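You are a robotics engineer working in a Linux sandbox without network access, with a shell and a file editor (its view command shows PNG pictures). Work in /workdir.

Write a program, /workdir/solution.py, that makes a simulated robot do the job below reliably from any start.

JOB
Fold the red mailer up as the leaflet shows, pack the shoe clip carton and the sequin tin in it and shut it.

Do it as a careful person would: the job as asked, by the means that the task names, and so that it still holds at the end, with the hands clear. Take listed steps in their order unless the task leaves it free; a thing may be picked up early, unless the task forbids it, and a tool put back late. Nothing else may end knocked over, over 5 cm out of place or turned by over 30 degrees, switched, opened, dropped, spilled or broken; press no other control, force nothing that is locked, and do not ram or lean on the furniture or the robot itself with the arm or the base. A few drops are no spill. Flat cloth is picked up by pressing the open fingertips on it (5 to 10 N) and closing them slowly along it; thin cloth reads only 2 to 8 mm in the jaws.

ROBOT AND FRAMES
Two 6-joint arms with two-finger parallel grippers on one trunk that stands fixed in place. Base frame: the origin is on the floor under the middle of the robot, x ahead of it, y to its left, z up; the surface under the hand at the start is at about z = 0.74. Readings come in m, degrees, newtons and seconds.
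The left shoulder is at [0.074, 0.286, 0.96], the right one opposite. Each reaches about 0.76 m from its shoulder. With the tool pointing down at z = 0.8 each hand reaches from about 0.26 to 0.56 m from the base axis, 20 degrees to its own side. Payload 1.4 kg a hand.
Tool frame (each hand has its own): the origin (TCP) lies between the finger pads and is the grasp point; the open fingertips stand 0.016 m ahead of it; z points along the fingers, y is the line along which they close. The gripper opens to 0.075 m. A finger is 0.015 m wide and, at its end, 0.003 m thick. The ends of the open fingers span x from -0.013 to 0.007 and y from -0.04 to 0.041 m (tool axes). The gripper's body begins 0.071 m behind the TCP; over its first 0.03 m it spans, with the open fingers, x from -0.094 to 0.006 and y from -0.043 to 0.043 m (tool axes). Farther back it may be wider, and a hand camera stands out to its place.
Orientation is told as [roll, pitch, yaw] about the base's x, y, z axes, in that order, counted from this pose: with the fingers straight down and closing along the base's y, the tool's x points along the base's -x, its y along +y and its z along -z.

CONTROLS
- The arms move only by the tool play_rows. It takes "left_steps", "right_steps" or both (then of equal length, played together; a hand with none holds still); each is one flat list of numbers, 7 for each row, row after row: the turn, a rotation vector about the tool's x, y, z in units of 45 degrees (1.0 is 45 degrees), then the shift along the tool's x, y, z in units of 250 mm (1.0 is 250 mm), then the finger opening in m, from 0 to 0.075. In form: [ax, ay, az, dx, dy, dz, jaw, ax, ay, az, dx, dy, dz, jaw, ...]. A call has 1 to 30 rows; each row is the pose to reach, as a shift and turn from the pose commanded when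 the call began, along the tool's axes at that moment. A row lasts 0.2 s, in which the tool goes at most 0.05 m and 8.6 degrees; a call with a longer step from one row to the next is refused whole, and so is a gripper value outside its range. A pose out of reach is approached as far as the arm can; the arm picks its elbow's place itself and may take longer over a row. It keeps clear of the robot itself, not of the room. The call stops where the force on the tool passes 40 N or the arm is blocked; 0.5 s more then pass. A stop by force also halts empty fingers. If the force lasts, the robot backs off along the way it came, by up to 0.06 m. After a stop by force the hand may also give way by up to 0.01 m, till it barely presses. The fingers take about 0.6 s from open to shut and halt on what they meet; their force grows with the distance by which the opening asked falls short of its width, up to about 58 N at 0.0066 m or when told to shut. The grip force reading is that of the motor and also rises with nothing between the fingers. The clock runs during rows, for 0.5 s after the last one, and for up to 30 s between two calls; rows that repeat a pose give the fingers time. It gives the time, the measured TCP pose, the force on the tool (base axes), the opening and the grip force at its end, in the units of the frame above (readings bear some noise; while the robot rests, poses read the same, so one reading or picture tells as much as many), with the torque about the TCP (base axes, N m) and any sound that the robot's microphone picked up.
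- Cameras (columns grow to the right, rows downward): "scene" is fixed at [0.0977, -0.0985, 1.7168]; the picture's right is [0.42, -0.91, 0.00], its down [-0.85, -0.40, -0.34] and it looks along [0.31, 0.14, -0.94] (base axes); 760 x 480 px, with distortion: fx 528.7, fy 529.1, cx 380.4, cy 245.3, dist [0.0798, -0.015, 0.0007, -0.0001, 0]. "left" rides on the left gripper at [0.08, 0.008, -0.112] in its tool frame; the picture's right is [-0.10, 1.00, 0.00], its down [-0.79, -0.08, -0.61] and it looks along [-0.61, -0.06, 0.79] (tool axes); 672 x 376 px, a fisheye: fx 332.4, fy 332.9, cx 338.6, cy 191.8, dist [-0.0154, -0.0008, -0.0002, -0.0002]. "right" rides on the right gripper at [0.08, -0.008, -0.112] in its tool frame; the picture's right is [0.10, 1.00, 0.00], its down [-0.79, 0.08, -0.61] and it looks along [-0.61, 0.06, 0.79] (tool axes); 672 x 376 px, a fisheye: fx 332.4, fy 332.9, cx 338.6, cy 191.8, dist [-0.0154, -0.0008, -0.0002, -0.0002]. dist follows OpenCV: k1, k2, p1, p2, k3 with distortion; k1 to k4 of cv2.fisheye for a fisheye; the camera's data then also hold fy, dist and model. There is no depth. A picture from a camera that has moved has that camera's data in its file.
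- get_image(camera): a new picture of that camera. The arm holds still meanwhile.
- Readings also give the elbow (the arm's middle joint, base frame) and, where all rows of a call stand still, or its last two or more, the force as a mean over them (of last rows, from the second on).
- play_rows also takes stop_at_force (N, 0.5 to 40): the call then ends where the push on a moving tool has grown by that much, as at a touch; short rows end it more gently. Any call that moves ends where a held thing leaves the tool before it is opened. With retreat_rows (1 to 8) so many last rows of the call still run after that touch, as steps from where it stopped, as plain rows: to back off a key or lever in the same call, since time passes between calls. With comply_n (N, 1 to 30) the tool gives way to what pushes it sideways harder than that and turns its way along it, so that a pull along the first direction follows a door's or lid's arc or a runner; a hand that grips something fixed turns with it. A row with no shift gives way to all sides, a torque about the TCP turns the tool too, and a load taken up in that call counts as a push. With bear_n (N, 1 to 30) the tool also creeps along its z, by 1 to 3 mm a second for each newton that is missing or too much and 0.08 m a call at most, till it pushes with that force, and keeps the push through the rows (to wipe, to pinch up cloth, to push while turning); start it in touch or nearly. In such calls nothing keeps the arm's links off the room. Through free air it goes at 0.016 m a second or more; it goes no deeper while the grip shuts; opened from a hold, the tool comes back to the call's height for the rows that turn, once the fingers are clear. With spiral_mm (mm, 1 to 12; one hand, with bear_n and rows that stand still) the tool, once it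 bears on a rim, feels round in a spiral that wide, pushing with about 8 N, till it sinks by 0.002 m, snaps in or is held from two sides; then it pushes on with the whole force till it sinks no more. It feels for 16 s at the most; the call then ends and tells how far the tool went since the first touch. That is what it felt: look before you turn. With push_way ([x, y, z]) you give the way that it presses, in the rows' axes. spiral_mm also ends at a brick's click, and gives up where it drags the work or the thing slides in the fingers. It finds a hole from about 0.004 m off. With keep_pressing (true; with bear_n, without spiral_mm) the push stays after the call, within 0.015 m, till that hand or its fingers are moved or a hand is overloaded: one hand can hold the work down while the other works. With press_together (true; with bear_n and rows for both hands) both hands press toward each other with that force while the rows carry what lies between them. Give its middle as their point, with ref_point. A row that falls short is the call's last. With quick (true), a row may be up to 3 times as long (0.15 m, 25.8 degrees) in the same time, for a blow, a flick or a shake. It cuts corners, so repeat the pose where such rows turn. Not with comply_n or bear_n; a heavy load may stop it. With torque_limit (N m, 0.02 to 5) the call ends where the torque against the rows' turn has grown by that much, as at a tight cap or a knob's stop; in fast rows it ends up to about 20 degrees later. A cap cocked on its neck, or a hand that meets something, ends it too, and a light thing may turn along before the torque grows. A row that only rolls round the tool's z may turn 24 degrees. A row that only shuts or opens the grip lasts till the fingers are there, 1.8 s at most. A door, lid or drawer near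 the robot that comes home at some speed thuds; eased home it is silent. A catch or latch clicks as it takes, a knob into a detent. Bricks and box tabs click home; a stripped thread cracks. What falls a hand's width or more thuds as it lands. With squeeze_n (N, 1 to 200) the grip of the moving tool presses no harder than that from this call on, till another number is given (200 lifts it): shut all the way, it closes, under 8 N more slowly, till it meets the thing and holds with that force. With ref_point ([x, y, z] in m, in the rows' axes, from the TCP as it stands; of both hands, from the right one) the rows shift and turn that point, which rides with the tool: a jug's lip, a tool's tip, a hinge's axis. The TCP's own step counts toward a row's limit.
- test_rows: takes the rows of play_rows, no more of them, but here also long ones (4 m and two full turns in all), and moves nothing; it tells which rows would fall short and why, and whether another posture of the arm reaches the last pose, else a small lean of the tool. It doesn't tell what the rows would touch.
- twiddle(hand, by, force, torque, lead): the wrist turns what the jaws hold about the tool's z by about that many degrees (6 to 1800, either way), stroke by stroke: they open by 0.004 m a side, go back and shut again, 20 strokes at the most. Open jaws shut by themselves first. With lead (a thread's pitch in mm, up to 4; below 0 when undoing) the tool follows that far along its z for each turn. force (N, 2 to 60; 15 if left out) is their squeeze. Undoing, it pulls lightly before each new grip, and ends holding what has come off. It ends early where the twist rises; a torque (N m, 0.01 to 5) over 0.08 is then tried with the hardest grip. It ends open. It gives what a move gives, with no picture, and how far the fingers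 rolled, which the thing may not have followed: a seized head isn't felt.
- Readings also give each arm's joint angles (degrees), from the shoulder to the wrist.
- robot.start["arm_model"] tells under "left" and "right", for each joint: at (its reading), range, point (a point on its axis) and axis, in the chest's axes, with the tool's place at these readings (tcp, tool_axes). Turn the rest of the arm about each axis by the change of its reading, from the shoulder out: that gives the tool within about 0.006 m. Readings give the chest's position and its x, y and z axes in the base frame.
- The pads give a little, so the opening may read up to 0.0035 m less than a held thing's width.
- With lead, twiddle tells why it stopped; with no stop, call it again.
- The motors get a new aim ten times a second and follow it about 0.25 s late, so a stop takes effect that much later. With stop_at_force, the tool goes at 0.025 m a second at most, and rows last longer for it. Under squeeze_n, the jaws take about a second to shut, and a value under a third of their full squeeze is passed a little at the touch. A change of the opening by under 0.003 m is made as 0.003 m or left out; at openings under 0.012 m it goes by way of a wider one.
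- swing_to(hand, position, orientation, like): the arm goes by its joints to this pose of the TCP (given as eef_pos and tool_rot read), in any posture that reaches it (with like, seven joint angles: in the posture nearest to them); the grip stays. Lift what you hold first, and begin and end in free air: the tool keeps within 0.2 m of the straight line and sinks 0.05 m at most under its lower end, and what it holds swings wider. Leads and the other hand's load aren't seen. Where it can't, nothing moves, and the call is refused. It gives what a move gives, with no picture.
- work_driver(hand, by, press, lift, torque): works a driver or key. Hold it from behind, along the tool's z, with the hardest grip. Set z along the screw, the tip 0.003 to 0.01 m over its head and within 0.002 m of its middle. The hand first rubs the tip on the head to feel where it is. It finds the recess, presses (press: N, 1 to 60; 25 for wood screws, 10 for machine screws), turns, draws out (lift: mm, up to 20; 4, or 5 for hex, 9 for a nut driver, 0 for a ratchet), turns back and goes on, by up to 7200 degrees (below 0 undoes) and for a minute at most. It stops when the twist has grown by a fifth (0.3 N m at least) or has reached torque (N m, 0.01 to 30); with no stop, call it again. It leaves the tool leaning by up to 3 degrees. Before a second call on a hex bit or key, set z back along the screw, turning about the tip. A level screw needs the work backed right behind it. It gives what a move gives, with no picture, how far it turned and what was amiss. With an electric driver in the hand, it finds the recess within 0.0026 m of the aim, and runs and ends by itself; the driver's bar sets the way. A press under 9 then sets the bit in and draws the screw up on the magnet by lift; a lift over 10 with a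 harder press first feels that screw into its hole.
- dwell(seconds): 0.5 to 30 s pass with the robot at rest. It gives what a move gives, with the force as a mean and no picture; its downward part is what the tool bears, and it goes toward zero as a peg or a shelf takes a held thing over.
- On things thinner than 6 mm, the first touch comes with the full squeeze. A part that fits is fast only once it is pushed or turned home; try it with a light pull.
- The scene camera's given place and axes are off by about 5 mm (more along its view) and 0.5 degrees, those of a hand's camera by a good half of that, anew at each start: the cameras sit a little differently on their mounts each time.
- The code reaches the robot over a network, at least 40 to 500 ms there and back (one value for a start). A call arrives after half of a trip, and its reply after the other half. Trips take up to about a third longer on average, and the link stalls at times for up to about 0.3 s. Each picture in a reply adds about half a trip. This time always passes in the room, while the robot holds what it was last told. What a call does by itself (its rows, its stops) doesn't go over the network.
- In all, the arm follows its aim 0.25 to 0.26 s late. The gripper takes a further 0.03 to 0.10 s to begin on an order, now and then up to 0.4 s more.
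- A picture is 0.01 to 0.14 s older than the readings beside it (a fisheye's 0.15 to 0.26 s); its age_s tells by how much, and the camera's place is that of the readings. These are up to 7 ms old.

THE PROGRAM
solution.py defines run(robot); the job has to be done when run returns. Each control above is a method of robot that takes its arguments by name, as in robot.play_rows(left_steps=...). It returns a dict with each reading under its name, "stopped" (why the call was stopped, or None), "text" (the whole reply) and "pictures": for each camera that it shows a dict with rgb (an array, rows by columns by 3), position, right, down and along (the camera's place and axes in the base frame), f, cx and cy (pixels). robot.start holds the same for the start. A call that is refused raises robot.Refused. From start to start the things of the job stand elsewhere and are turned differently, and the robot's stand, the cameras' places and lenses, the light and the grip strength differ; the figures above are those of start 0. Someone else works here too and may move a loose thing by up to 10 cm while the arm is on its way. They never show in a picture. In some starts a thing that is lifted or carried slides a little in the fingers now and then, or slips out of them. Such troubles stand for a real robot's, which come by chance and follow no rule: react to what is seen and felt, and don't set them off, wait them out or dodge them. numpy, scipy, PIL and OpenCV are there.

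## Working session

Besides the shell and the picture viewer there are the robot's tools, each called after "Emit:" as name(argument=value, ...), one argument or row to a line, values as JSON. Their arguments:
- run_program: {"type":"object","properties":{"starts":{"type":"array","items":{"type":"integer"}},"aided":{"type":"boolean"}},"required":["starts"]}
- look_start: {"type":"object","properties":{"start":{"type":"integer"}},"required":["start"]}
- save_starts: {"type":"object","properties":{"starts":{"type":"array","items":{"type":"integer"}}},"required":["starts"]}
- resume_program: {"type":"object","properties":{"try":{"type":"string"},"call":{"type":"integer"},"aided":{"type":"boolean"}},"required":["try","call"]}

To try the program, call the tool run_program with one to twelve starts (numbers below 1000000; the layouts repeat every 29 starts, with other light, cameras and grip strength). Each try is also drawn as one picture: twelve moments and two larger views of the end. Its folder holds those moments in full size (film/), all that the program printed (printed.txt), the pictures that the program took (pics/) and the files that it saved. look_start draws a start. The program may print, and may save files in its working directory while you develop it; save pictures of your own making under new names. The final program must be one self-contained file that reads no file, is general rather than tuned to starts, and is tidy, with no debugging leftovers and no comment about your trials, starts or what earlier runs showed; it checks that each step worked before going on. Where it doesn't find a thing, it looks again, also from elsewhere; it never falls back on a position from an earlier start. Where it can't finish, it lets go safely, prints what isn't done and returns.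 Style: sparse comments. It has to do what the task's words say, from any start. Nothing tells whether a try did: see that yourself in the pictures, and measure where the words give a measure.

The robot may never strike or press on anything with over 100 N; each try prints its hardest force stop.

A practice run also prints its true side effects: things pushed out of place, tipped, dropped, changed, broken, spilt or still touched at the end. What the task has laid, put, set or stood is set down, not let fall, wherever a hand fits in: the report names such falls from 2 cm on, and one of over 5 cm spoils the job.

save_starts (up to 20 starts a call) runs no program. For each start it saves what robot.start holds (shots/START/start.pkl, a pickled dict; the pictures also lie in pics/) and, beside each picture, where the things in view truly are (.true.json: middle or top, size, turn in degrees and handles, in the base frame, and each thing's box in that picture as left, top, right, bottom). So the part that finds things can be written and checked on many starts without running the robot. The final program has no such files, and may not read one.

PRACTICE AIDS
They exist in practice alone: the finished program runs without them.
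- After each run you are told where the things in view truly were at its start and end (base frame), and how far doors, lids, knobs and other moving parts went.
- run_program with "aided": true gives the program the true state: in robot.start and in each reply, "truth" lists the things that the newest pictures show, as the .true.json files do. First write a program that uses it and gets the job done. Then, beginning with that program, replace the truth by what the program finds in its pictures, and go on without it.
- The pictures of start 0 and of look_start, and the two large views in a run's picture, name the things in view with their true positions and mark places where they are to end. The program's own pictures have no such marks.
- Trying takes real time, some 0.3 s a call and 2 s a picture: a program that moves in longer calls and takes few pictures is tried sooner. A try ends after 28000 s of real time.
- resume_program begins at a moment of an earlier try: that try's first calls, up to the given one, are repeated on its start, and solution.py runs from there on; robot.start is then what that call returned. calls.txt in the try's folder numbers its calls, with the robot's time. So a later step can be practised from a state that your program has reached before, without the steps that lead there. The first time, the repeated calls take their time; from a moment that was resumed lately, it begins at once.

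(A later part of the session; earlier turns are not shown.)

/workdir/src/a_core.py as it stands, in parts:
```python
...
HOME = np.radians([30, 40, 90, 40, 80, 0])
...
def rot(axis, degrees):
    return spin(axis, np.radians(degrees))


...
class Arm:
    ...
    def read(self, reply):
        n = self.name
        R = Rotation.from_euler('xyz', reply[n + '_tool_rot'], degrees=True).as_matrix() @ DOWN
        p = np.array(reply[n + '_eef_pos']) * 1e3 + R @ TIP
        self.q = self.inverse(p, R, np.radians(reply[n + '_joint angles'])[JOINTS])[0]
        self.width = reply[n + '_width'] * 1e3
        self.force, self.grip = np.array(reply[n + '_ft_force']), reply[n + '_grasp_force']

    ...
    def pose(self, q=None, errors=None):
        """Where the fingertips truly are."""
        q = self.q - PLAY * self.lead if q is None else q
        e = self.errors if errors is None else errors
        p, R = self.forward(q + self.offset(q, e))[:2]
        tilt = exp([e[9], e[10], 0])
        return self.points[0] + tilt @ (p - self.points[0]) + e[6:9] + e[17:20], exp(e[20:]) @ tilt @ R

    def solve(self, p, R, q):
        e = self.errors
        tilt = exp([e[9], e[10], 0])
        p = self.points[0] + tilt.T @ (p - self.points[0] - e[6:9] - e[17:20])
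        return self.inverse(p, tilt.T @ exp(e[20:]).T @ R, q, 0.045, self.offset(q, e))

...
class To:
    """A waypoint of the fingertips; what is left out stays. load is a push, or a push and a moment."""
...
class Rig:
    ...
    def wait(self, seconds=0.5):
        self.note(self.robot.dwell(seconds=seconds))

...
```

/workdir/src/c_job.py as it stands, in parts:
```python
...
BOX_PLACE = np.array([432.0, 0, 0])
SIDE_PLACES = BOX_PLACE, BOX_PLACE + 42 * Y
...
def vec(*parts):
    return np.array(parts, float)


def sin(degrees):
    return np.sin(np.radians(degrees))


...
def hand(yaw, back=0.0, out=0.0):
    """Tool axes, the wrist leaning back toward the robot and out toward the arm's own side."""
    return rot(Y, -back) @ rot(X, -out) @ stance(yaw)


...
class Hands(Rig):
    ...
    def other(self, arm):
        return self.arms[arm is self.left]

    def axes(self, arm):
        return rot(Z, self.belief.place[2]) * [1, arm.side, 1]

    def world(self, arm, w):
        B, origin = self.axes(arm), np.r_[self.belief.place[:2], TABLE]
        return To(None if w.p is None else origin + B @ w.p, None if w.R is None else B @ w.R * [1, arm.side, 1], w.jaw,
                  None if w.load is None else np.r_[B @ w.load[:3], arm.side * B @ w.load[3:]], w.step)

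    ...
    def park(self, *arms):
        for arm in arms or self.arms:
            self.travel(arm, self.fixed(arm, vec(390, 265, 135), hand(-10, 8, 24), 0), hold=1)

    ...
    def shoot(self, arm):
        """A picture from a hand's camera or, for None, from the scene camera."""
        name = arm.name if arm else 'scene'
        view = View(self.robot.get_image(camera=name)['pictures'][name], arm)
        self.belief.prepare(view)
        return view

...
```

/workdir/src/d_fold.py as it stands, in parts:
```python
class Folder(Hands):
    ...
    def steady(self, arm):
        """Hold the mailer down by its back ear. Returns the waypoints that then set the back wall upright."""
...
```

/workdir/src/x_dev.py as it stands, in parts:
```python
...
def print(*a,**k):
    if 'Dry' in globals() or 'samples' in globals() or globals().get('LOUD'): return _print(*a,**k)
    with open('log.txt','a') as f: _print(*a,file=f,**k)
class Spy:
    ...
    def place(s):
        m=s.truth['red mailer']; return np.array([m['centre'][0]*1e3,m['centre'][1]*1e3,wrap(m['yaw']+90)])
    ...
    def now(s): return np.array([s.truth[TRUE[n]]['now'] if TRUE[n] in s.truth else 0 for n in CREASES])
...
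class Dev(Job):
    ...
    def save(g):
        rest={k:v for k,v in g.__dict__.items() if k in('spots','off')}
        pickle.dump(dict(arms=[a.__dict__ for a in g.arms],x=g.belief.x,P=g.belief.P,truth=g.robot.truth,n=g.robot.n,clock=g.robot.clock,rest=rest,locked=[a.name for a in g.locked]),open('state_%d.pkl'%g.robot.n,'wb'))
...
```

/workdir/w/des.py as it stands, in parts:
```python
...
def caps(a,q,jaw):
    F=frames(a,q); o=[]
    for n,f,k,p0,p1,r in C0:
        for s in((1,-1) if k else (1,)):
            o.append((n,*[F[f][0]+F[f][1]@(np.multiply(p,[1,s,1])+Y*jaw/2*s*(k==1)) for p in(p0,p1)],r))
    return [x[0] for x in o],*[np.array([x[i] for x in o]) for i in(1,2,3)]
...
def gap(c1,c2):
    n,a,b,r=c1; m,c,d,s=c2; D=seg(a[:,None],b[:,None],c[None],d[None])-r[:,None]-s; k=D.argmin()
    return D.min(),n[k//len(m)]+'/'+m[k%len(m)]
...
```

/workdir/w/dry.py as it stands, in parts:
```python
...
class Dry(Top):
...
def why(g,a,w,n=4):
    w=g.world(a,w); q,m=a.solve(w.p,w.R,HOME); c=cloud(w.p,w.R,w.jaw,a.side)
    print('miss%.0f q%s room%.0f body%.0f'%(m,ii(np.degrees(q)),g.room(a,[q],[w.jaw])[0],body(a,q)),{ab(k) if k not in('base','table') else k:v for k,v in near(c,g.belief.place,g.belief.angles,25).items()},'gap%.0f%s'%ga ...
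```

Emit:
resume_program(
  try="runs/080_start21",
  call=404,
  aided=true,
)

```text
start 21: the program ran to its end; ended at 734 s after 15 calls; force stops 0; side effects: mailer right back ear is still touched; mailer left inner is still touched; mailer front is still touched; picture: runs/090_start21/film.png
truly, at the start (base frame, m): red mailer middle [0.487, 0.084, 0.741], turned -110.0 degrees; shoe clip carton middle [0.501, -0.304, 0.748], turned -144.0 degrees; red mailer inside top [0.491, 0.083, 0.743], turned -110.0 degrees; sequin tin middle [0.552, 0.377, 0.748], turned -61.0 degrees; red mailer right inner wall middle [0.423, -0.087, 0.741], turned to -0.0 degrees (shut 90.0, open 0.0); red mailer right front ear middle [0.375, 0.012, 0.741], turned to -0.0 degrees (shut 90.0, open 0.0); red mailer right wall top middle [0.435, -0.057, 0.741], turned to -0.0 degrees (shut 90.0, open 0.0); red mailer right outer wall middle [0.446, -0.026, 0.741], turned to -0.0 degrees (shut 90.0, open 0.0); red mailer right back ear middle [0.524, -0.044, 0.741], turned to 0.0 degrees (shut 90.0, open 0.0); red mailer front wall middle [0.412, 0.113, 0.741], turned to 0.0 degrees (shut 90.0, open 0.0); red mailer back wall middle [0.563, 0.056, 0.741], turned to -0.0 degrees (shut 90.0, open 0.0); red mailer right lid wing middle [0.603, -0.064, 0.741], turned to 0.0 degrees (shut 90.0, open 0.0); red mailer left front ear middle [0.451, 0.213, 0.741], turned to -0.0 degrees (shut 90.0, open 0.0); red mailer lid middle [0.638, 0.028, 0.741], turned to -0.0 degrees (shut 90.0, open 0.0); red mailer left outer wall middle [0.529, 0.195, 0.741], turned to -0.0 degrees (shut 90.0, open 0.0); red mailer left back ear middle [0.6, 0.157, 0.741], turned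 to 0.0 degrees (shut 90.0, open 0.0)
truly, at the end (base frame, m): red mailer middle [0.46, -0.002, 0.743], turned -96.0 degrees; shoe clip carton middle [0.406, -0.382, 0.748], turned -140.0 degrees; red mailer inside top [0.464, -0.002, 0.744], turned -96.0 degrees; sequin tin middle [0.412, 0.391, 0.748], turned -61.0 degrees; red mailer left outer wall middle [0.469, 0.087, 0.772], turned to 89.0 degrees (shut 90.0, open 0.0); red mailer left inner wall middle [0.468, 0.074, 0.777], turned to 100.8 degrees (shut 90.0, open 0.0); red mailer right back ear middle [0.481, -0.091, 0.772], turned to 84.1 degrees (shut 90.0, open 0.0); red mailer left front ear middle [0.435, 0.087, 0.773], turned to 89.2 degrees (shut 90.0, open 0.0); red mailer left wall top middle [0.469, 0.085, 0.802], turned to 63.7 degrees (shut 90.0, open 0.0); red mailer right front ear middle [0.418, -0.084, 0.775], turned to 86.8 degrees (shut 90.0, open 0.0); red mailer right outer wall middle [0.449, -0.119, 0.744], turned to 0.5 degrees (shut 90.0, open 0.0); red mailer right wall top middle [0.446, -0.152, 0.745], turned to 0.1 degrees (shut 90.0, open 0.0); red mailer right lid wing middle [0.504, -0.104, 0.853], turned to 0.1 degrees (shut 90.0, open 0.0); red mailer front wall middle [0.404, 0.004, 0.771], turned to 80.8 degrees (shut 90.0, open 0.0); red mailer back wall middle [0.512, -0.006, 0.773], turned to 89.0 degrees (shut 90.0, open 0.0); red mailer right inner wall middle [0.443, -0.183, 0.745], turned to -0.1 degrees (shut 90.0, open 0.0)
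truly, parts that move: red mailer right inner wall turns from 90 (shut) to 0 (open) degrees: -0 at the start, -0.1 to -0 on the way, -0.1 at the end; red mailer right front ear turns from 90 (shut) to 0 (open) degrees: -0 at the start, -0 to 86.9 on the way, 86.8 at the end; red mailer right wall top turns from 90 (shut) to 0 (open) degrees: -0 at the start, -0 to 0.2 on the way, 0.1 at the end; red mailer right outer wall turns from 90 (shut) to 0 (open) degrees: -0 at the start, -0 to 0.7 on the way, 0.5 at the end; red mailer right back ear turns from 90 (shut) to 0 (open) degrees: 0 at the start, 0 to 91.5 on the way, 84.1 at the end; red mailer front wall turns from 90 (shut) to 0 (open) degrees: 0 at the start, 0 to 81.4 on the way, 80.8 at the end; red mailer back wall turns from 90 (shut) to 0 (open) degrees: -0 at the start, -0 to 89.6 on the way, 89 at the end; red mailer right lid wing turns from 90 (shut) to 0 (open) degrees: 0 at the start, 0 to 0.1 on the way, 0.1 at the end
#405 run l[-18 79 26]e[0 1 -1] | fr81 ba88 lfe89 lbe89 lo89 lt67 li104 rfe87 rbe90 box[442 1 2 0] stopped in row 3 (left hand): the held thing left the tool; the commanded pose is now the measured one
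#405 DEMAND run: a move was cut short 1.0, 0.0], [-0.0001, 0.0, 1.0]]
stops so far: 2
stopped in row 3 (left hand): the held thing left the tool; the commanded pose is now the measured one
    [ 89.3  66.8 103.8] off 16.05 gf ['0.6'] w16.1 f['[1.0, -0.7, 0.2]']
#406 run l[28 83 28]e[-6 5 -5] | lt70 li107 rbe82 box[455 7 -7 0] 
    [ 90.3  69.5 107.1] off 9.93 gf ['1.9'] w16.4 f['[-0.7, 0.2, 4.8]']
#407 run l[21 80 24]e[-1 -1 -1] | li111 rbe86 box[457 -4 -3 1] stopped in row 4 (left hand): the held thing left the tool; the commanded pose is now the measured one
#407 DEMAND run: a move was cut short .0, 1.0, 0.0], [0.0, 0.0, 1.0]]
stops so far: 2
stopped in row 4 (left hand): the held thing left the tool; the commanded pose is now the measured one
    [ 90.2  68.4 111.3] off 6.64 gf ['1.7'] w9.8 f['[0.2, 0.8, -0.4]']
#408 run l[28 83 23]e[-6 -4 0] |  
    [ 90.3  68.6 111.4] off 6.33 gf ['5.0'] w10.5 f['[-6.9, 3.0, 7.7]']
#409 run l[28 83 19]e[-4 -5 2] |  
    [ 90.4  68.9 111.1] off 6.34 gf ['6.7'] w10.9 f['[-7.7, 3.9, 10.8]']
#410 run l[28 83 15]e[-3 -5 5] |  
    [ 90.4  69.3 110.7] off 6.36 gf ['8.1'] w10.9 f['[-6.7, 2.3, 12.1]']
#411 run l[28 83 12]e[-2 -6 7] |  
    [ 90.4  69.5 110.5] off 6.37 gf ['7.9'] w10.9 f['[-9.0, 3.8, 17.5]']
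#412 run l[28 83 10]e[-1 -7 7] F27 |  box[459 -4 -4 1] 
    [ 90.4  69.5 110.5] off 6.37 gf ['8.9'] w10.9 f['[-10.4, 4.6, 24.1]']
#413 run l[28 83 10]e[-1 -7 6] F27 |  
    [ 90.4  69.5 110.5] off 6.37 gf ['9.5'] w10.9 f['[-8.6, 3.1, 25.9]']
#414 run l[28 83 10]e[-2 -6 2] F28 |  
    [ 90.4  69.5 110.5] off 6.37 gf ['8.9'] w11.2 f['[-8.0, 2.8, 27.1]']
#417 run l[28 83 10]e[1 -5 7] |  
    [ 90.4  69.3 110.7] off 6.36 gf ['9.6'] w10.9 f['[-2.3, -1.4, -0.4]']
#418 run l[28 83 10]e[4 -3 6] | lt67 rbe84 box[460 -2 -5 1] 
    [ 90.   67.2 112.2] off 6.90 gf ['1.4'] w14.3 f['[-1.2, -1.2, 5.2]']
#419 run l[28 83 10]e[4 -3 4] | lt64 li101 
    [ 89.   63.7 100.8] off 22.13 gf ['0.2'] w40.3 f['[0.9, -0.3, 3.5]']
```

```bash
cd /workdir; ls runs/090_start21/pics runs/090_start21/film; python - <<'E'
from PIL import Image
import glob
fs=sorted(glob.glob('runs/090_start21/pics/*.png')); print(fs)
l=[f for f in fs if 'left' in f][-1]; s=[f for f in fs if 'scene' in f][-1]
a=Image.open(l).resize((1008,564)); b=Image.open(s).crop((250,130,560,400)).resize((648,564))
m=Image.new('RGB',(1656,564)); m.paste(a,(0,0)); m.paste(b,(1008,0)); m.save('w/m0.png')
E
```

```text
runs/090_start21/film:
00_713s.png
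01_713s.png
02_713s.png
03_730s.png
04_730s.png
05_730s.png
06_730s.png
07_730s.png
08_730s.png
09_734s.png
10_734s.png
11_734s.png

runs/090_start21/pics:
466_left.json
466_left.png
467_scene.json
467_scene.png
['runs/090_start21/pics/466_left.png', 'runs/090_start21/pics/467_scene.png']
```

View /workdir/w/m0.png

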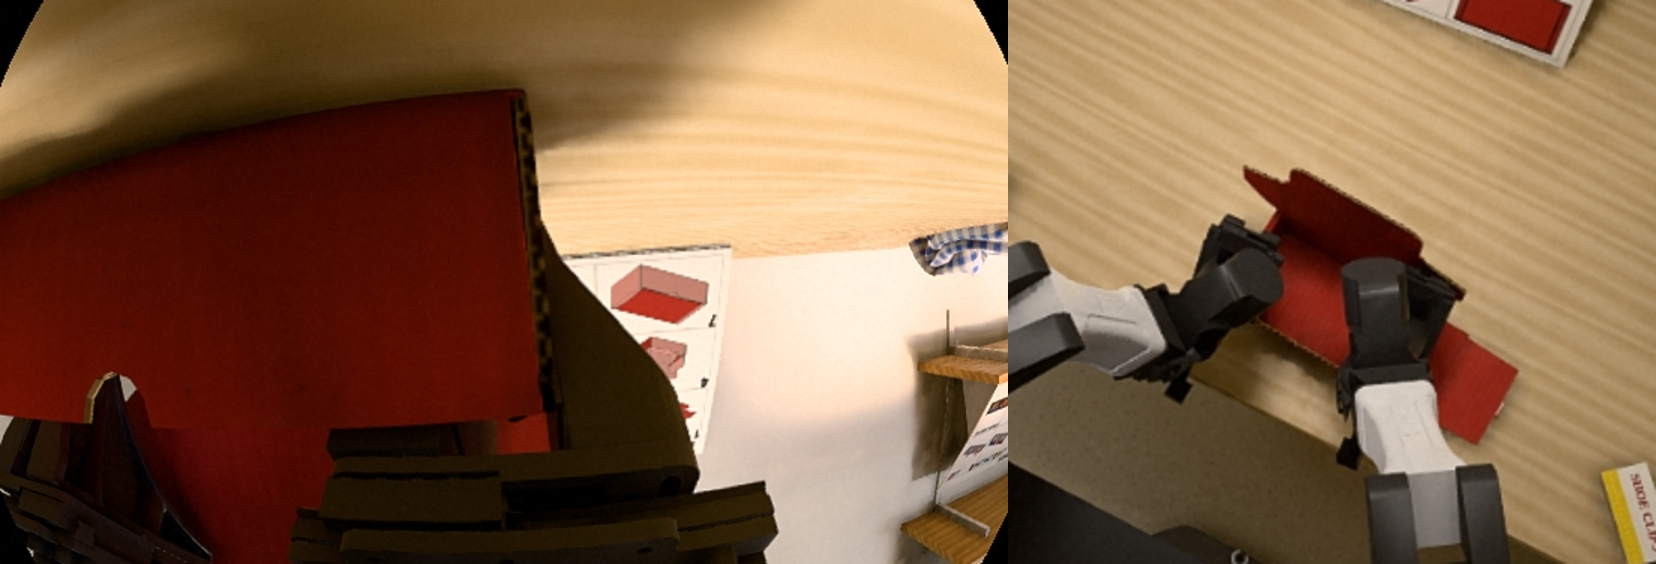

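```bash
cd /workdir; cat > w/e54.py <<'E'
LOUD=1
def run(robot):
    g=Dev(robot); g.quiet=False; L,R=g.arms; off=g.belief.place-g.robot.place(); print(off,g.off)
    def say():
        a=g.robot.now(); print('    %s off %.2f gf %s w%.1f f%s'%(a[6:9].round(1),6.8*sin(a[7])+60*sin(180-a[7]-a[8]),re.findall(r'left_grasp_force: (\S+)',g.robot.text),L.width,re.findall(r'left_ft_force: (.*)',g.robot.text)))
    def go(path,*a,**k):
        g.go({L:path},*a,sliding=True,**k); say()
    H=hand(0,48)
    go([To(vec(-12,82,25),jaw=20,load=0*Z)],6,hold=1)
    go([To(vec(44,83,28),H)],6,hold=1)
    for i in 0,1:
        g.belief.place[:]=g.robot.place()+g.off
        go([To(vec(32,85,28),H)],6,hold=1)
    go([To(jaw=10)],hold=3,squeeze_n=200)
    def ld(f): return np.r_[-f*Z,np.cross(vec(-60,0,45),-f*Z)]
    for f,z in (3,19),(6,15),(11,14),(16,14),(21,14):
        go([To(vec(32,85,z),H,load=ld(f))],6,hold=2)
    g.shoot(L)
    go([To(load=0*Z)],hold=2)
    go([To(jaw=40)],hold=2)
E
./mk w/e54.py 080_start21 404
```

```text
(no output)
```

Emit:
resume_program(
  try="runs/080_start21",
  call=404,
  aided=true,
)

```text
start 21: the program ran to its end; ended at 734 s after 13 calls; force stops 0; side effects: mailer right back ear is still touched; mailer right dust is still touched; picture: runs/091_start21/film.png
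truly, at the start (base frame, m): red mailer middle [0.487, 0.084, 0.741], turned -110.0 degrees; shoe clip carton middle [0.501, -0.304, 0.748], turned -144.0 degrees; red mailer inside top [0.491, 0.083, 0.743], turned -110.0 degrees; sequin tin middle [0.552, 0.377, 0.748], turned -61.0 degrees; red mailer right inner wall middle [0.423, -0.087, 0.741], turned to -0.0 degrees (shut 90.0, open 0.0); red mailer right front ear middle [0.375, 0.012, 0.741], turned to -0.0 degrees (shut 90.0, open 0.0); red mailer right wall top middle [0.435, -0.057, 0.741], turned to -0.0 degrees (shut 90.0, open 0.0); red mailer right outer wall middle [0.446, -0.026, 0.741], turned to -0.0 degrees (shut 90.0, open 0.0); red mailer right back ear middle [0.524, -0.044, 0.741], turned to 0.0 degrees (shut 90.0, open 0.0); red mailer front wall middle [0.412, 0.113, 0.741], turned to 0.0 degrees (shut 90.0, open 0.0); red mailer back wall middle [0.563, 0.056, 0.741], turned to -0.0 degrees (shut 90.0, open 0.0); red mailer right lid wing middle [0.603, -0.064, 0.741], turned to 0.0 degrees (shut 90.0, open 0.0); red mailer left front ear middle [0.451, 0.213, 0.741], turned to -0.0 degrees (shut 90.0, open 0.0); red mailer lid middle [0.638, 0.028, 0.741], turned to -0.0 degrees (shut 90.0, open 0.0); red mailer left outer wall middle [0.529, 0.195, 0.741], turned to -0.0 degrees (shut 90.0, open 0.0); red mailer left back ear middle [0.6, 0.157, 0.741], turned to 0.0 degrees (shut 90.0, open 0.0)
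truly, at the end (base frame, m): red mailer middle [0.483, 0.008, 0.742], turned -111.0 degrees; shoe clip carton middle [0.406, -0.382, 0.748], turned -140.0 degrees; red mailer inside top [0.487, 0.007, 0.744], turned -111.0 degrees; sequin tin middle [0.412, 0.391, 0.748], turned -61.0 degrees; red mailer left inner wall middle [0.513, 0.085, 0.774], turned to 108.0 degrees (shut 90.0, open 0.0); red mailer left outer wall middle [0.515, 0.091, 0.772], turned to 89.8 degrees (shut 90.0, open 0.0); red mailer right back ear middle [0.478, -0.089, 0.771], turned to 68.6 degrees (shut 90.0, open 0.0); red mailer left wall top middle [0.514, 0.088, 0.802], turned to 70.9 degrees (shut 90.0, open 0.0); red mailer left front ear middle [0.483, 0.1, 0.773], turned to 89.5 degrees (shut 90.0, open 0.0); red mailer right outer wall middle [0.441, -0.102, 0.743], turned to 0.5 degrees (shut 90.0, open 0.0); red mailer right front ear middle [0.421, -0.06, 0.774], turned to 86.8 degrees (shut 90.0, open 0.0); red mailer right wall top middle [0.429, -0.132, 0.744], turned to 0.2 degrees (shut 90.0, open 0.0); red mailer right lid wing middle [0.499, -0.102, 0.852], turned to -2.4 degrees (shut 90.0, open 0.0); red mailer right inner wall middle [0.417, -0.162, 0.744], turned to -0.1 degrees (shut 90.0, open 0.0); red mailer back wall middle [0.531, -0.01, 0.772], turned to 89.9 degrees (shut 90.0, open 0.0); red mailer left lid wing middle [0.569, 0.082, 0.851], turned to 0.2 degrees (shut 90.0, open 0.0)
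truly, parts that move: red mailer right inner wall turns from 90 (shut) to 0 (open) degrees: -0 at the start, -0.1 to -0 on the way, -0.1 at the end; red mailer right front ear turns from 90 (shut) to 0 (open) degrees: -0 at the start, -0 to 86.9 on the way, 86.8 at the end; red mailer right wall top turns from 90 (shut) to 0 (open) degrees: -0 at the start, -0 to 0.2 on the way, 0.2 at the end; red mailer right outer wall turns from 90 (shut) to 0 (open) degrees: -0 at the start, -0 to 0.5 on the way, 0.5 at the end; red mailer right back ear turns from 90 (shut) to 0 (open) degrees: 0 at the start, 0 to 91.5 on the way, 68.6 at the end; red mailer front wall turns from 90 (shut) to 0 (open) degrees: 0 at the start, 0 to 81.7 on the way, 81.7 at the end; red mailer back wall turns from 90 (shut) to 0 (open) degrees: -0 at the start, -0 to 90.4 on the way, 89.9 at the end; red mailer right lid wing turns from 90 (shut) to 0 (open) degrees: 0 at the start, -2.8 to 0.1 on the way, -2.4 at the end
[-3.6 -0.9 -0.1] [-4.6 -4.9  0.9]
#405 run l[-12 82 25]e[-6 -2 -1] | fr82 ba89 lfe89 lbe89 lo89 lt78 li88 rfe87 rbe90 box[443 2 1 0] 
    [88.9 77.5 88.5] off 21.15 gf ['1.4'] w21.0 f['[-5.6, 2.4, 1.1]']
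#406 run l[44 83 28]e[-11 5 -4] | lfe91 lt72 li101 rbe79 box[461 8 -10 0] 
    [ 90.4  71.5 101. ] off 14.28 gf ['5.2'] w20.3 f['[-4.8, 1.8, 8.7]']
#407 run l[23 87 21]e[0 1 -1] | li99 rbe72 rw-2 box[472 10 -17 0] stopped in row 8 (left hand): the held thing left the tool; the commanded pose is now the measured one
    [90.3 70.9 99.3] off 16.64 gf ['0.7'] w19.6 f['[0.1, 0.0, 1.2]']
#408 run l[32 85 28]e[-9 2 -8] | rbe67 box[482 13 -22 0] 
    [90.2 71.1 98.3] off 17.47 gf ['1.4'] w19.9 f['[-5.7, 3.4, 2.6]']
#409 run l[32 85 28]e[-8 3 -8] | lt68 li112 box[483 9 -21 0] 
    [ 90.1  67.9 112. ] off 6.41 gf ['4.3'] w10.1 f['[-0.6, 0.0, -3.7]']
#410 run l[32 85 19]e[-6 2 0] |  
    [ 90.4  68.2 111.8] off 6.31 gf ['5.8'] w10.5 f['[-6.6, 4.8, 9.6]']
#411 run l[32 85 15]e[-5 1 1] | lt71 li109 
    [ 90.4  71.3 108.8] off 6.34 gf ['7.9'] w10.9 f['[-6.8, 6.3, 12.7]']
#412 run l[32 85 14]e[-2 0 -5] |  
    [ 90.4  72.  108.1] off 6.36 gf ['8.8'] w10.9 f['[-3.2, 3.3, 13.6]']
#413 run l[32 85 14]e[-3 0 -7] |  
    [ 90.4  72.2 107.9] off 6.37 gf ['7.3'] w10.9 f['[-1.5, 3.2, 16.7]']
#414 run l[32 85 14]e[-3 -1 -7] |  
    [ 90.4  72.2 107.9] off 6.37 gf ['7.3'] w10.9 f['[-2.7, 4.0, 22.4]']
#416 run l[32 85 14]e[-3 2 -5] | rbe68 
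    [ 90.4  71.7 108.4] off 6.35 gf ['5.0'] w10.5 f['[2.4, 0.0, -5.3]']
#417 run l[32 85 14]e[2 0 3] |  
    [ 89.8  70.9 108. ] off 7.58 gf ['0.1'] w40.3 f['[1.0, 0.3, -3.7]']
```

```bash
cd /workdir; python - <<'E'
from PIL import Image,ImageEnhance
import glob,numpy as np
fs=sorted(glob.glob('runs/091_start21/pics/*.png')); print(fs)
a=np.asarray(Image.open(fs[-1]).convert('RGB'))/255.; a=Image.fromarray((a**0.5*255).astype('uint8')).resize((1344,752),Image.LANCZOS)
b=Image.open(sorted(glob.glob('runs/091_start21/film/*.png'))[7]); print(b.size)
m=Image.new('RGB',(1344+500,752)); m.paste(a,(0,0)); m.paste(b.crop((b.width*.33,b.height*.25,b.width*.68,b.height*.85)).resize((500,540)),(1344,0)); m.save('w/m0.png')
E
```

```text
['runs/091_start21/pics/466_left.png']
(640, 400)
```

View /workdir/w/m0.png

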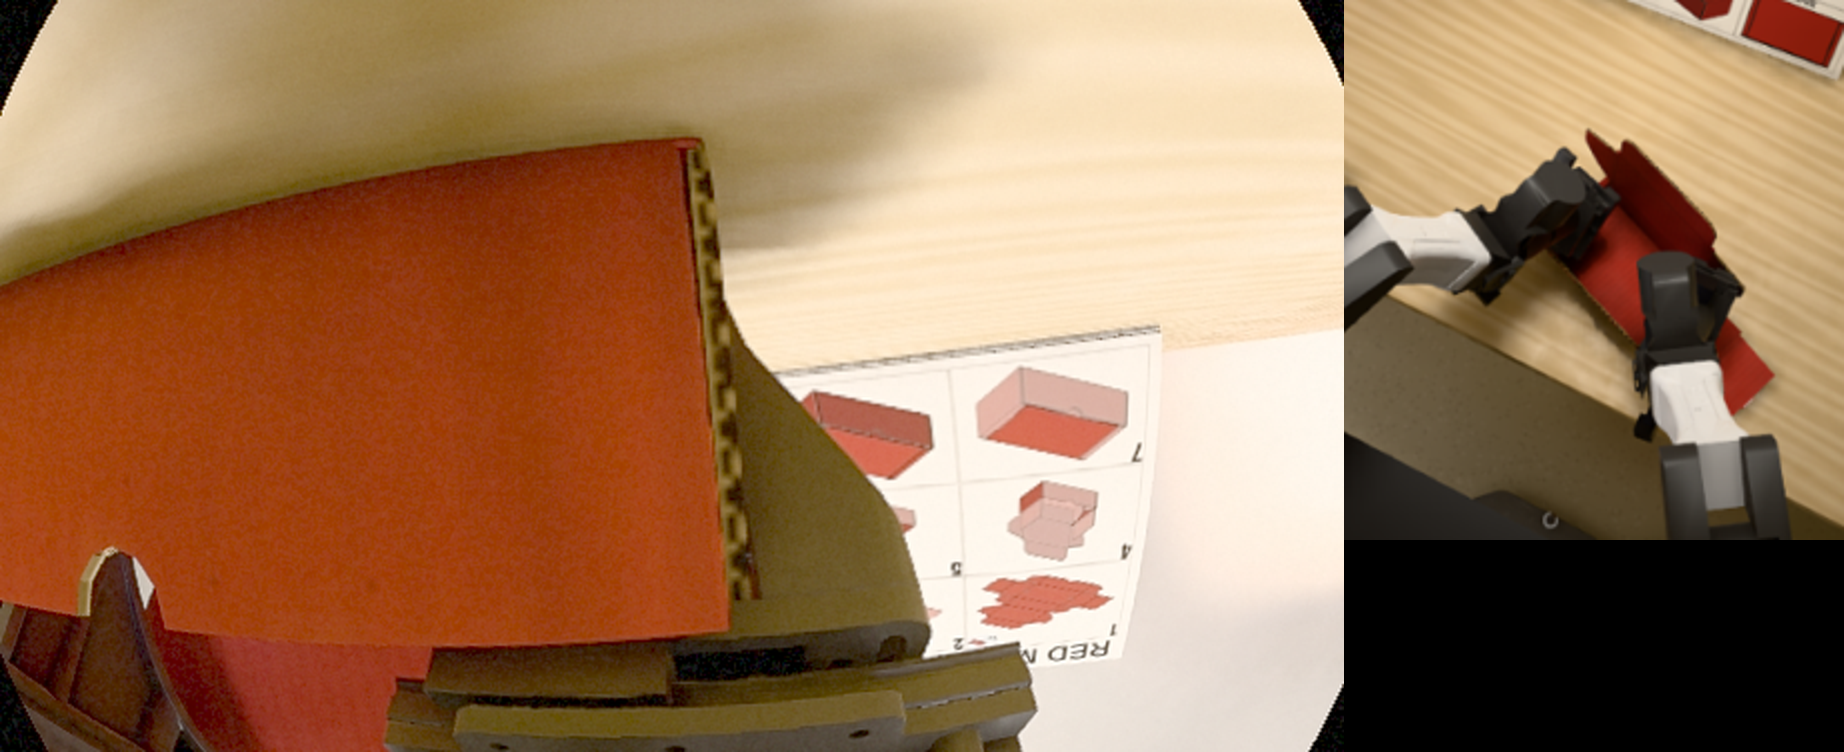

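```bash
cd /workdir; cat > w/d35.py <<'E'
exec(open('w/dry.py').read())
import io,contextlib
for arm,place,A in (L,BOX_PLACE,dict(fr=83,ba=88,lfe=90,lbe=90,rfe=85,rbe=90,lo=90,lt=70,li=110)),(R,SIDE_PLACES[1],dict(fr=88,ba=90,lfe=90,lbe=90,rfe=90,rbe=90,lo=90,lt=80,li=100,ro=90,rt=70,ri=110)):
  for hb,ho,hz in (42,0,34),(52,0,38),(60,0,42),(42,8,34),(52,8,38):
    g=Dry(place,**A); g.park(); h=g.other(arm)
    with contextlib.redirect_stdout(io.StringIO()):
        up=g.steady(h); g.go({h:up}); g.go({h:[To(vec(24,85,hz),rot(X,-ho)@hand(0,hb),2.5)]})
    o=[]
    for lean,u in (15,-22),(24,-12):
      for out in 0,-5,-10:
        w=g.world(arm,To(vec(u,85,22),rot(X,-out)@hand(0,lean),12)); q,m=arm.solve(w.p,w.R,HOME); o.append('%d/%d:%.0f%s'%(lean,out,*gap(caps(arm,q,12),g.c[h])))
    print(arm.name,hb,ho,' '.join(o)); 
    if ho==0: why(g,h,To(vec(24,85,hz),rot(X,-ho)@hand(0,hb),2.5))
E
python w/d35.py
```

```text
left 42 0 15/0:41l4/l4 15/-5:25l4/l4 15/-10:11l4/l4 24/0:30l4/l4 24/-5:13l4/l4 24/-10:-3l4/l4
miss0 q[37 29 124 -14 114 29] room-3 body83 {'ba': 22, 'lid': 12, 'tu': 14, 'rfe': 10, 'rbe': 0, 'rw': 12} gap264l4/rackA
left 52 0 15/0:64l5/l4 15/-5:48l4b/l4 15/-10:31l4b/l4 24/0:50l4/l4 24/-5:35l4/l4 24/-10:22l4/l4
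miss0 q[40 29 132 -31 120 27] room-3 body50 {'ba': 24, 'rfe': 8, 'rbe': 0} gap272l4/rackA
left 60 0 15/0:67rackA/rackA 15/-5:58l4b/l4 15/-10:42l4/rackA 24/0:66rackA/rackA 24/-5:54l4/rackA 24/-10:36l4/rackA
miss0 q[42 31 138 -46 125 24] room-3 body27 {'fr': 19, 'rfe': 6, 'rbe': 0, 'table': 18} gap280l4/rackA
left 42 8 15/0:67l4/l4 15/-5:50l4/l4 15/-10:34l4/l4 24/0:57l4/l4 24/-5:40l4/l4 24/-10:23l4/l4
left 52 8 15/0:75rackA/rackA 15/-5:63l4/rackA 15/-10:44l4/rackA 24/0:71l4/l4 24/-5:55l4/l4 24/-10:41l4/l4
right 42 0 15/0:39l4/l4 15/-5:23l4/l4 15/-10:8l4/l4 24/0:29l4/l4 24/-5:13l4/l4 24/-10:-3l4/l4
miss0 q[31 26 131 -19 110 24] room-5 body80 {'ba': 20, 'lid': 6, 'tu': 10, 'lfe': 9, 'lbe': 0, 'lo': 0, 'lt': 0, 'li': 0, 'lw': 7} gap312l4/rackA
right 52 0 15/0:62l4/l4 15/-5:45l4/rackA 15/-10:27l4/rackA 24/0:47l4/l4 24/-5:32l4/l4 24/-10:19l4/l4
miss0 q[34 26 139 -37 116 22] room-5 body50 {'fr': 24, 'ba': 23, 'lid': 24, 'lfe': 8, 'lbe': 0, 'lo': 0, 'lt': 0, 'li': 0, 'lw': 24} gap320l4/rackA
right 60 0 15/0:67rackA/rackA 15/-5:52l4/rackA 15/-10:36l4/rackA 24/0:66l4/rackA 24/-5:48l4/rackA 24/-10:30l4/rackA
miss0 q[36 29 145 -53 121 20] room-5 body28 {'fr': 17, 'ba': 24, 'lfe': 8, 'lbe': 0, 'lo': 0, 'lt': 0, 'li': 0, 'table': 18} gap327l4/rackA
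right 42 8 15/0:65l4/l4 15/-5:48l4/l4 15/-10:32l4/l4 24/0:57l4/l4 24/-5:40l4/l4 24/-10:24l4/l4
right 52 8 15/0:75rackA/rackA 15/-5:57l4/rackA 15/-10:38l4/rackA 24/0:68l4/l4 24/-5:53l4/l4 24/-10:37l4/rackA
```

```bash
cd /workdir; cat > w/e54.py <<'E'
LOUD=1
def run(robot):
    g=Dev(robot); g.quiet=False; L,R=g.arms
    def say():
        a=g.robot.now(); Rt=g.axes(L).T@L.pose()[1]; print('    %s off %.2f gf %s w%.1f roll %.1f'%(a[6:9].round(1),6.8*sin(a[7])+60*sin(180-a[7]-a[8]),re.findall(r'left_grasp_force: (\S+)',g.robot.text),L.width,np.degrees(np.arcsin(Rt[2,1]))))
    def go(path,*a,**k):
        g.go({L:path},*a,sliding=True,**k); say()
    g.go({R:[To(R=hand(0,53))]},6,hold=1,sliding=True)
    go([To(vec(-12,83,22),hand(0,22),18,0*Z)],6,hold=1)
    go([To(jaw=0)],hold=5,squeeze_n=20); g.wait(); say()
    go([To(load=-8*Z)],hold=1)
    for a in 3,6,9,12:
        go([To(vec(-12,83+20*sin(a),21),rot(X,a)@hand(0,22),load=vec(0,0,-10,min(a*200,600),0,0))],6,hold=2)
    go([To(jaw=22,load=-2*Z)],hold=2,squeeze_n=200)
    go([To(R=hand(0,22),jaw=40,load=0*Z)],8,hold=2)
E
./mk w/e54.py 080_start21 404
```

```text
(no output)
```

Emit:
resume_program(
  try="runs/080_start21",
  call=404,
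  aided=true,
)

```text
start 21: the program ran to its end; ended at 730 s after 11 calls; force stops 0; side effects: mailer right front ear is still touched; mailer right back ear is still touched; picture: runs/092_start21/film.png
truly, at the start (base frame, m): red mailer middle [0.487, 0.084, 0.741], turned -110.0 degrees; shoe clip carton middle [0.501, -0.304, 0.748], turned -144.0 degrees; red mailer inside top [0.491, 0.083, 0.743], turned -110.0 degrees; sequin tin middle [0.552, 0.377, 0.748], turned -61.0 degrees; red mailer right inner wall middle [0.423, -0.087, 0.741], turned to -0.0 degrees (shut 90.0, open 0.0); red mailer right front ear middle [0.375, 0.012, 0.741], turned to -0.0 degrees (shut 90.0, open 0.0); red mailer right wall top middle [0.435, -0.057, 0.741], turned to -0.0 degrees (shut 90.0, open 0.0); red mailer right outer wall middle [0.446, -0.026, 0.741], turned to -0.0 degrees (shut 90.0, open 0.0); red mailer right back ear middle [0.524, -0.044, 0.741], turned to 0.0 degrees (shut 90.0, open 0.0); red mailer front wall middle [0.412, 0.113, 0.741], turned to 0.0 degrees (shut 90.0, open 0.0); red mailer back wall middle [0.563, 0.056, 0.741], turned to -0.0 degrees (shut 90.0, open 0.0); red mailer right lid wing middle [0.603, -0.064, 0.741], turned to 0.0 degrees (shut 90.0, open 0.0); red mailer left front ear middle [0.451, 0.213, 0.741], turned to -0.0 degrees (shut 90.0, open 0.0); red mailer lid middle [0.638, 0.028, 0.741], turned to -0.0 degrees (shut 90.0, open 0.0); red mailer left outer wall middle [0.529, 0.195, 0.741], turned to -0.0 degrees (shut 90.0, open 0.0); red mailer left back ear middle [0.6, 0.157, 0.741], turned to 0.0 degrees (shut 90.0, open 0.0)
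truly, at the end (base frame, m): red mailer middle [0.441, 0.0, 0.741], turned -88.0 degrees; shoe clip carton middle [0.406, -0.382, 0.748], turned -140.0 degrees; red mailer inside top [0.445, 0.0, 0.743], turned -88.0 degrees; sequin tin middle [0.412, 0.391, 0.748], turned -61.0 degrees; red mailer left front ear middle [0.405, 0.083, 0.773], turned to 89.7 degrees (shut 90.0, open 0.0); red mailer right back ear middle [0.473, -0.084, 0.769], turned to 90.5 degrees (shut 90.0, open 0.0); red mailer left outer wall middle [0.438, 0.088, 0.771], turned to 90.2 degrees (shut 90.0, open 0.0); red mailer left inner wall middle [0.438, 0.081, 0.774], turned to 104.1 degrees (shut 90.0, open 0.0); red mailer left wall top middle [0.438, 0.084, 0.801], turned to 74.9 degrees (shut 90.0, open 0.0); red mailer right front ear middle [0.411, -0.088, 0.773], turned to 86.8 degrees (shut 90.0, open 0.0); red mailer right outer wall middle [0.446, -0.118, 0.742], turned to 0.7 degrees (shut 90.0, open 0.0); red mailer right wall top middle [0.447, -0.151, 0.742], turned to 0.2 degrees (shut 90.0, open 0.0); red mailer right lid wing middle [0.494, -0.097, 0.851], turned to 0.1 degrees (shut 90.0, open 0.0); red mailer back wall middle [0.492, 0.002, 0.771], turned to 91.4 degrees (shut 90.0, open 0.0); red mailer front wall middle [0.386, -0.002, 0.77], turned to 81.7 degrees (shut 90.0, open 0.0); red mailer left lid wing middle [0.487, 0.1, 0.851], turned to 0.2 degrees (shut 90.0, open 0.0)
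truly, parts that move: red mailer right inner wall turns from 90 (shut) to 0 (open) degrees: -0 at the start, -0.1 to -0 on the way, -0.1 at the end; red mailer right front ear turns from 90 (shut) to 0 (open) degrees: -0 at the start, -0 to 86.9 on the way, 86.8 at the end; red mailer right wall top turns from 90 (shut) to 0 (open) degrees: -0 at the start, -0 to 0.2 on the way, 0.2 at the end; red mailer right outer wall turns from 90 (shut) to 0 (open) degrees: -0 at the start, -0 to 0.7 on the way, 0.7 at the end; red mailer right back ear turns from 90 (shut) to 0 (open) degrees: 0 at the start, 0 to 91.5 on the way, 90.5 at the end; red mailer front wall turns from 90 (shut) to 0 (open) degrees: 0 at the start, 0 to 81.7 on the way, 81.7 at the end; red mailer back wall turns from 90 (shut) to 0 (open) degrees: -0 at the start, -0 to 91.5 on the way, 91.4 at the end; red mailer right lid wing turns from 90 (shut) to 0 (open) degrees: 0 at the start, 0 to 0.1 on the way, 0.1 at the end
#405 run r[25 85 34]e[-1 3 -1] w2.1 | fr82 ba91 lfe89 lbe89 lo89 lt81 li88 rfe87 rbe91 box[440 0 3 0] 
#406 run l[-12 83 22]e[-8 -5 2] |  
    [89.  80.5 87.7] off 18.98 gf ['2.6'] w17.5 roll -1.0
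#407 run l[-12 83 22]e[-8 -5 2] w15.0 | lt76 li95 
    [89.2 76.  94.9] off 16.09 gf ['15.2'] w15.0 roll -1.2
#408 wait | lt74 li98 
    [89.3 74.1 98.1] off 14.68 gf ['16.7'] w14.0 roll -1.2
#409 run l[-12 83 22]e[-7 -3 1] w8.8 | lt70 li110 
    [ 90.   69.8 110.3] off 6.28 gf ['28.9'] w8.8 roll -0.8
#410 run l[-12 84 21]e[-8 -4 2] w9.1 |  
    [ 90.   70.3 109.8] off 6.30 gf ['29.3'] w9.1 roll 2.1
#411 run l[-12 85 21]e[-8 -4 2] w9.5 |  
    [ 90.4  71.3 108.8] off 6.34 gf ['33.4'] w9.5 roll 4.2
#412 run l[-12 86 21]e[-8 -5 2] w11.2 | lt73 li107 
    [ 90.4  73.4 106.8] off 6.31 gf ['23.7'] w11.2 roll 7.0
#413 run l[-12 87 21]e[-8 -5 1] w13.6 | lt75 
    [ 90.4  75.  105.3] off 6.25 gf ['22.8'] w13.6 roll 10.2
#414 run l[-12 87 21]e[-2 -5 -2] | li104 
    [ 90.3  74.9 104.1] off 7.61 gf ['0.1'] w21.7 roll 10.8
#415 run l[-12 87 21]e[-1 1 0] |  
    [ 90.2  74.9 104.1] off 7.61 gf ['0.0'] w39.5 roll -0.2
```

```bash
cd /workdir; sed -n '/^class Belief/,$p' src/b_vis.py
```

```text
class Belief:
    """One Kalman filter for the arms' and cameras' errors, the mailer's place and its creases."""
    SCENE, PLACE, ANGLES = slice(46, 52), slice(52, 55), slice(55, 55 + len(CREASES))
    LOCAL = np.array([0.7, 0.7, 0.5, 0.14, 0.14, 0.14])

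    def __init__(self, arms):
        self.arms = arms
        spread = np.r_[0.5, 1.2, 0.7, 4, 2.5, 2.5, 20, 15, 15, 0.7, 1, 3, 3, 3, 0.35, 0.35, 0.35, self.LOCAL]
        self.P = np.diag(np.r_[spread, spread, 5, 5, 7, 0.5, 0.5, 0.5, 10, 10, 3, np.full(len(CREASES), 0.3)] ** 2)
        self.x = np.zeros(len(self.P))
        for arm in arms:
            part = self.part(arm)
            arm.errors = self.x[part]
            H = self.slopes(lambda e: arm.pose(np.radians([25, 35, 90, 55, 85, 0]), e)[0], arm.errors)
            gain = self.P[part, part] @ H.T
            self.P[part, part] -= gain @ np.linalg.solve(H @ gain + 8 ** 2 * np.eye(3), gain.T)
        self.place, self.angles = self.x[self.PLACE], self.x[self.ANGLES]
        self.place[0] = 400

    def part(self, arm):
        return slice(0, 23) if arm is self.arms[0] else slice(23, 46) if arm else self.SCENE

    @staticmethod
    def slopes(function, x):
        zero = function(x)
        return np.array([(function(x + d) - zero) * 100 for d in np.eye(len(x)) / 100]).T

    def reset(self, index, value, spread):
        self.P[index, :] = self.P[:, index] = 0
        index = np.arange(len(self.x))[index]
        self.x[index], self.P[index, index] = value, np.square(spread)

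    def sensitivity(self, view, poses, P, uv, n, owner):
        """How far each edge pixel moves along its normal with each number of the state."""
        g = np.array([((view.project(P + d) - uv) * n).sum(1) * 10 for d in np.eye(3) / 10]).T
        part = self.part(view.arm)

        def camera(e):
            c, C = view.camera(e)
            return np.r_[c, np.radians(log(C @ view.C.T))]

        H = np.zeros((len(P), len(self.x)))
        H[:, part] = -np.c_[g, np.cross(P - view.c, g)] @ self.slopes(camera, self.x[part])
        H[:, self.PLACE] = np.c_[g[:, :2], np.radians(np.cross(P - poses['base'][1], g)[:, 2])]
        for i, name in enumerate(PANELS):
            own = owner == i
            while name != 'base' and own.any():
                panel, (R, t) = PANELS[name], poses[name]
                lever = np.cross(P[own] - t - R @ panel.pivot, g[own]) @ (R @ panel.axis)
                H[own, self.ANGLES.start + CREASES.index(name)] = np.radians(lever)
                name = panel.parent
        return H

    def prepare(self, view):
        view.c, view.C = view.camera(self.x[self.part(view.arm)])
        view.screen(self.arms)
        view.grain = np.linalg.norm(view.c - [*self.place[:2], TABLE + 30]) / view.data['f']

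    def search(self, views, doubtful=(), reach=16):
        """The place and the angles that best explain the red areas, from a wide search."""
        prior = np.r_[self.place, self.angles]
        for view in views:
            view.c, view.C = view.camera(self.x[self.part(view.arm)])

        def worth(x, names=()):
            poses = unfold(x[:3], x[3:])
            away = np.log1p(((x - prior) / 8) ** 2).sum()
            return sum(v.overlap(poses) + (8 * v.support(poses, names) if names else 0) for v in views) - 150 * away

        def climb(x, step):
            best = worth(x)
            while step > 0.9:
                trials = [x + np.r_[step * way, 0 * prior[3:]] for way in np.r_[STEPS, -STEPS]]
                values = [worth(trial) for trial in trials]
                if max(values) > best:
                    x, best = trials[np.argmax(values)], max(values)
                else:
                    step /= 2
            return x

        starts = [prior + np.r_[a * reach, b * reach, c * reach / 4, 0 * prior[3:]] for a, b, c in np.indices((3, 3, 3)).reshape(3, -1).T - 1]
        x = max((climb(start, 16) for start in sorted(starts, key=worth)[-1 - reach // 30:]), key=worth)
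        for span in 150, 25:
            for name in doubtful:
                i = 3 + CREASES.index(name)
                names = [name] + [n for n in CREASES if PANELS[n].parent == name]
                angles = x[i] + np.arange(-span, span + 1, 5 if span > 50 else 2.5)
                trials = [np.r_[x[:i], angle, x[i + 1:]] for angle in angles if -25 < angle < 125]
                if name.endswith('top'):
                    names = [PANELS[name].parent, *names]
                    grid = np.mgrid[-3:4, -4:5].reshape(2, -1).T * ([14, 22] if span > 50 else [3, 5])
                    grid = grid + ([48, 92] if span > 50 else [x[i - 1], x[i] + x[i + 1]])
                    trials = [np.r_[x[:i - 1], outer, 0.44 * fold, 0.56 * fold, x[i + 2:]] for outer, fold in grid]
                x = max(trials + [x], key=lambda trial: worth(trial, names))
            x = climb(x, 4)
        return x

    def update(self, view, guess=None):
        """Fit the state to a picture. Returns the numbers of matched and of expected edge points."""
        part = self.part(view.arm)
        if view.arm:
            self.reset(slice(part.stop - 6, part.stop), 0, self.LOCAL)
        prior, firm = self.x.copy(), np.linalg.inv(self.P)
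        base, pull = firm.copy(), np.zeros(len(prior))
        tips = view.fingertips()
        if tips is not None:
            H = np.zeros((4, len(prior)))
            H[:, part] = self.slopes(lambda e: view.apexes(e).ravel(), prior[part])
            base += H.T @ H
            pull = H.T @ (tips - view.apexes(prior[part])).ravel()
        if guess is not None:
            self.place[:] = guess
        view.c, view.C = view.camera(self.x[part])
        for share in 1, 1, 0.6, 0.4, 0.25, 0.15, 0.08, 0.04, 0, 0:
            poses = unfold(self.place, self.angles)
            P, uv, n, owner, clear = view.edges(poses, PANELS)
            if len(P) < 10:
                self.x[:] = prior
                return 0, 0
            H = self.sensitivity(view, poses, P, uv, n, owner)
            width = np.minimum(2.5 * np.sqrt(((H @ self.P) * H).sum(1)), 45) * share + 3
            s = np.arange(-width.max() - 1, width.max() + 1.1, 0.5)
            score = view.contrast(uv, n, clear, s)
            k = (score * (1 - 0.4 * np.abs(s) / width[:, None]) * (np.abs(s) < width[:, None])).argmax(1)
            k, i = np.clip(k, 1, len(s) - 2), np.arange(len(k))
            a, b, c = score[i, k - 1], score[i, k], score[i, k + 1]
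            d = s[k] + 0.5 * np.clip(0.5 * (a - c) / (a - 2 * b + c - 1e-9), -1, 1)
            trust = (b > 0.2) * np.where(clear, 1, 0.3) / 1.5 ** 2
            change, scale = np.zeros(len(prior)), width / 4
            for _ in range(6):
                w = trust / (1 + ((d - H @ change) / scale) ** 2) / np.maximum(1, scale / 2)
                info = base + H.T @ (H * w[:, None])
                change = np.linalg.solve(info, H.T @ (w * d) + pull - base @ (self.x - prior))
            self.x += change
            view.c, view.C = view.camera(self.x[part])
        self.P = np.linalg.inv(info)
        good = (trust > 0) & (np.abs(d - H @ change) < 1.5)
        return (good & clear).sum(), clear.sum()

    def absorb(self, view):
        """Take in a picture of the mailer at rest, if it fits."""
        x, P = self.x.copy(), self.P.copy()
        matched, expected = self.update(view, self.search([view], reach=30)[:3])
        if matched < max(0.65 * expected, 40):
            self.x[:], self.P = x, P

    def fit(self, views, doubtful=()):
        """Fit the state to pictures, searching more widely while they disagree with it. Tells whether they agree."""
        x, P = self.x.copy(), self.P.copy()
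        best = 0, x, P
        for reach in (16, 80) if doubtful else (0, 16, 80):
            found = self.search(views, doubtful, reach) if reach else x[self.PLACE.start:]
            self.reset(self.PLACE, found[:3], [4, 4, 1.5])
            self.reset(self.ANGLES, found[3:], [4 if name in doubtful else 2 for name in CREASES])
            matched, expected = np.array([self.update(view) for view in views]).T
            share = matched.sum() / max(expected.sum(), 60)
            if share > best[0] and (matched > np.maximum(0.6 * expected, 30)).any():
                best = share, self.x.copy(), self.P
            self.x[:], self.P = x, P.copy()
            if best[0] > 0.8:
                break
        self.share, self.x[:], self.P = best
        return self.share > 0
```

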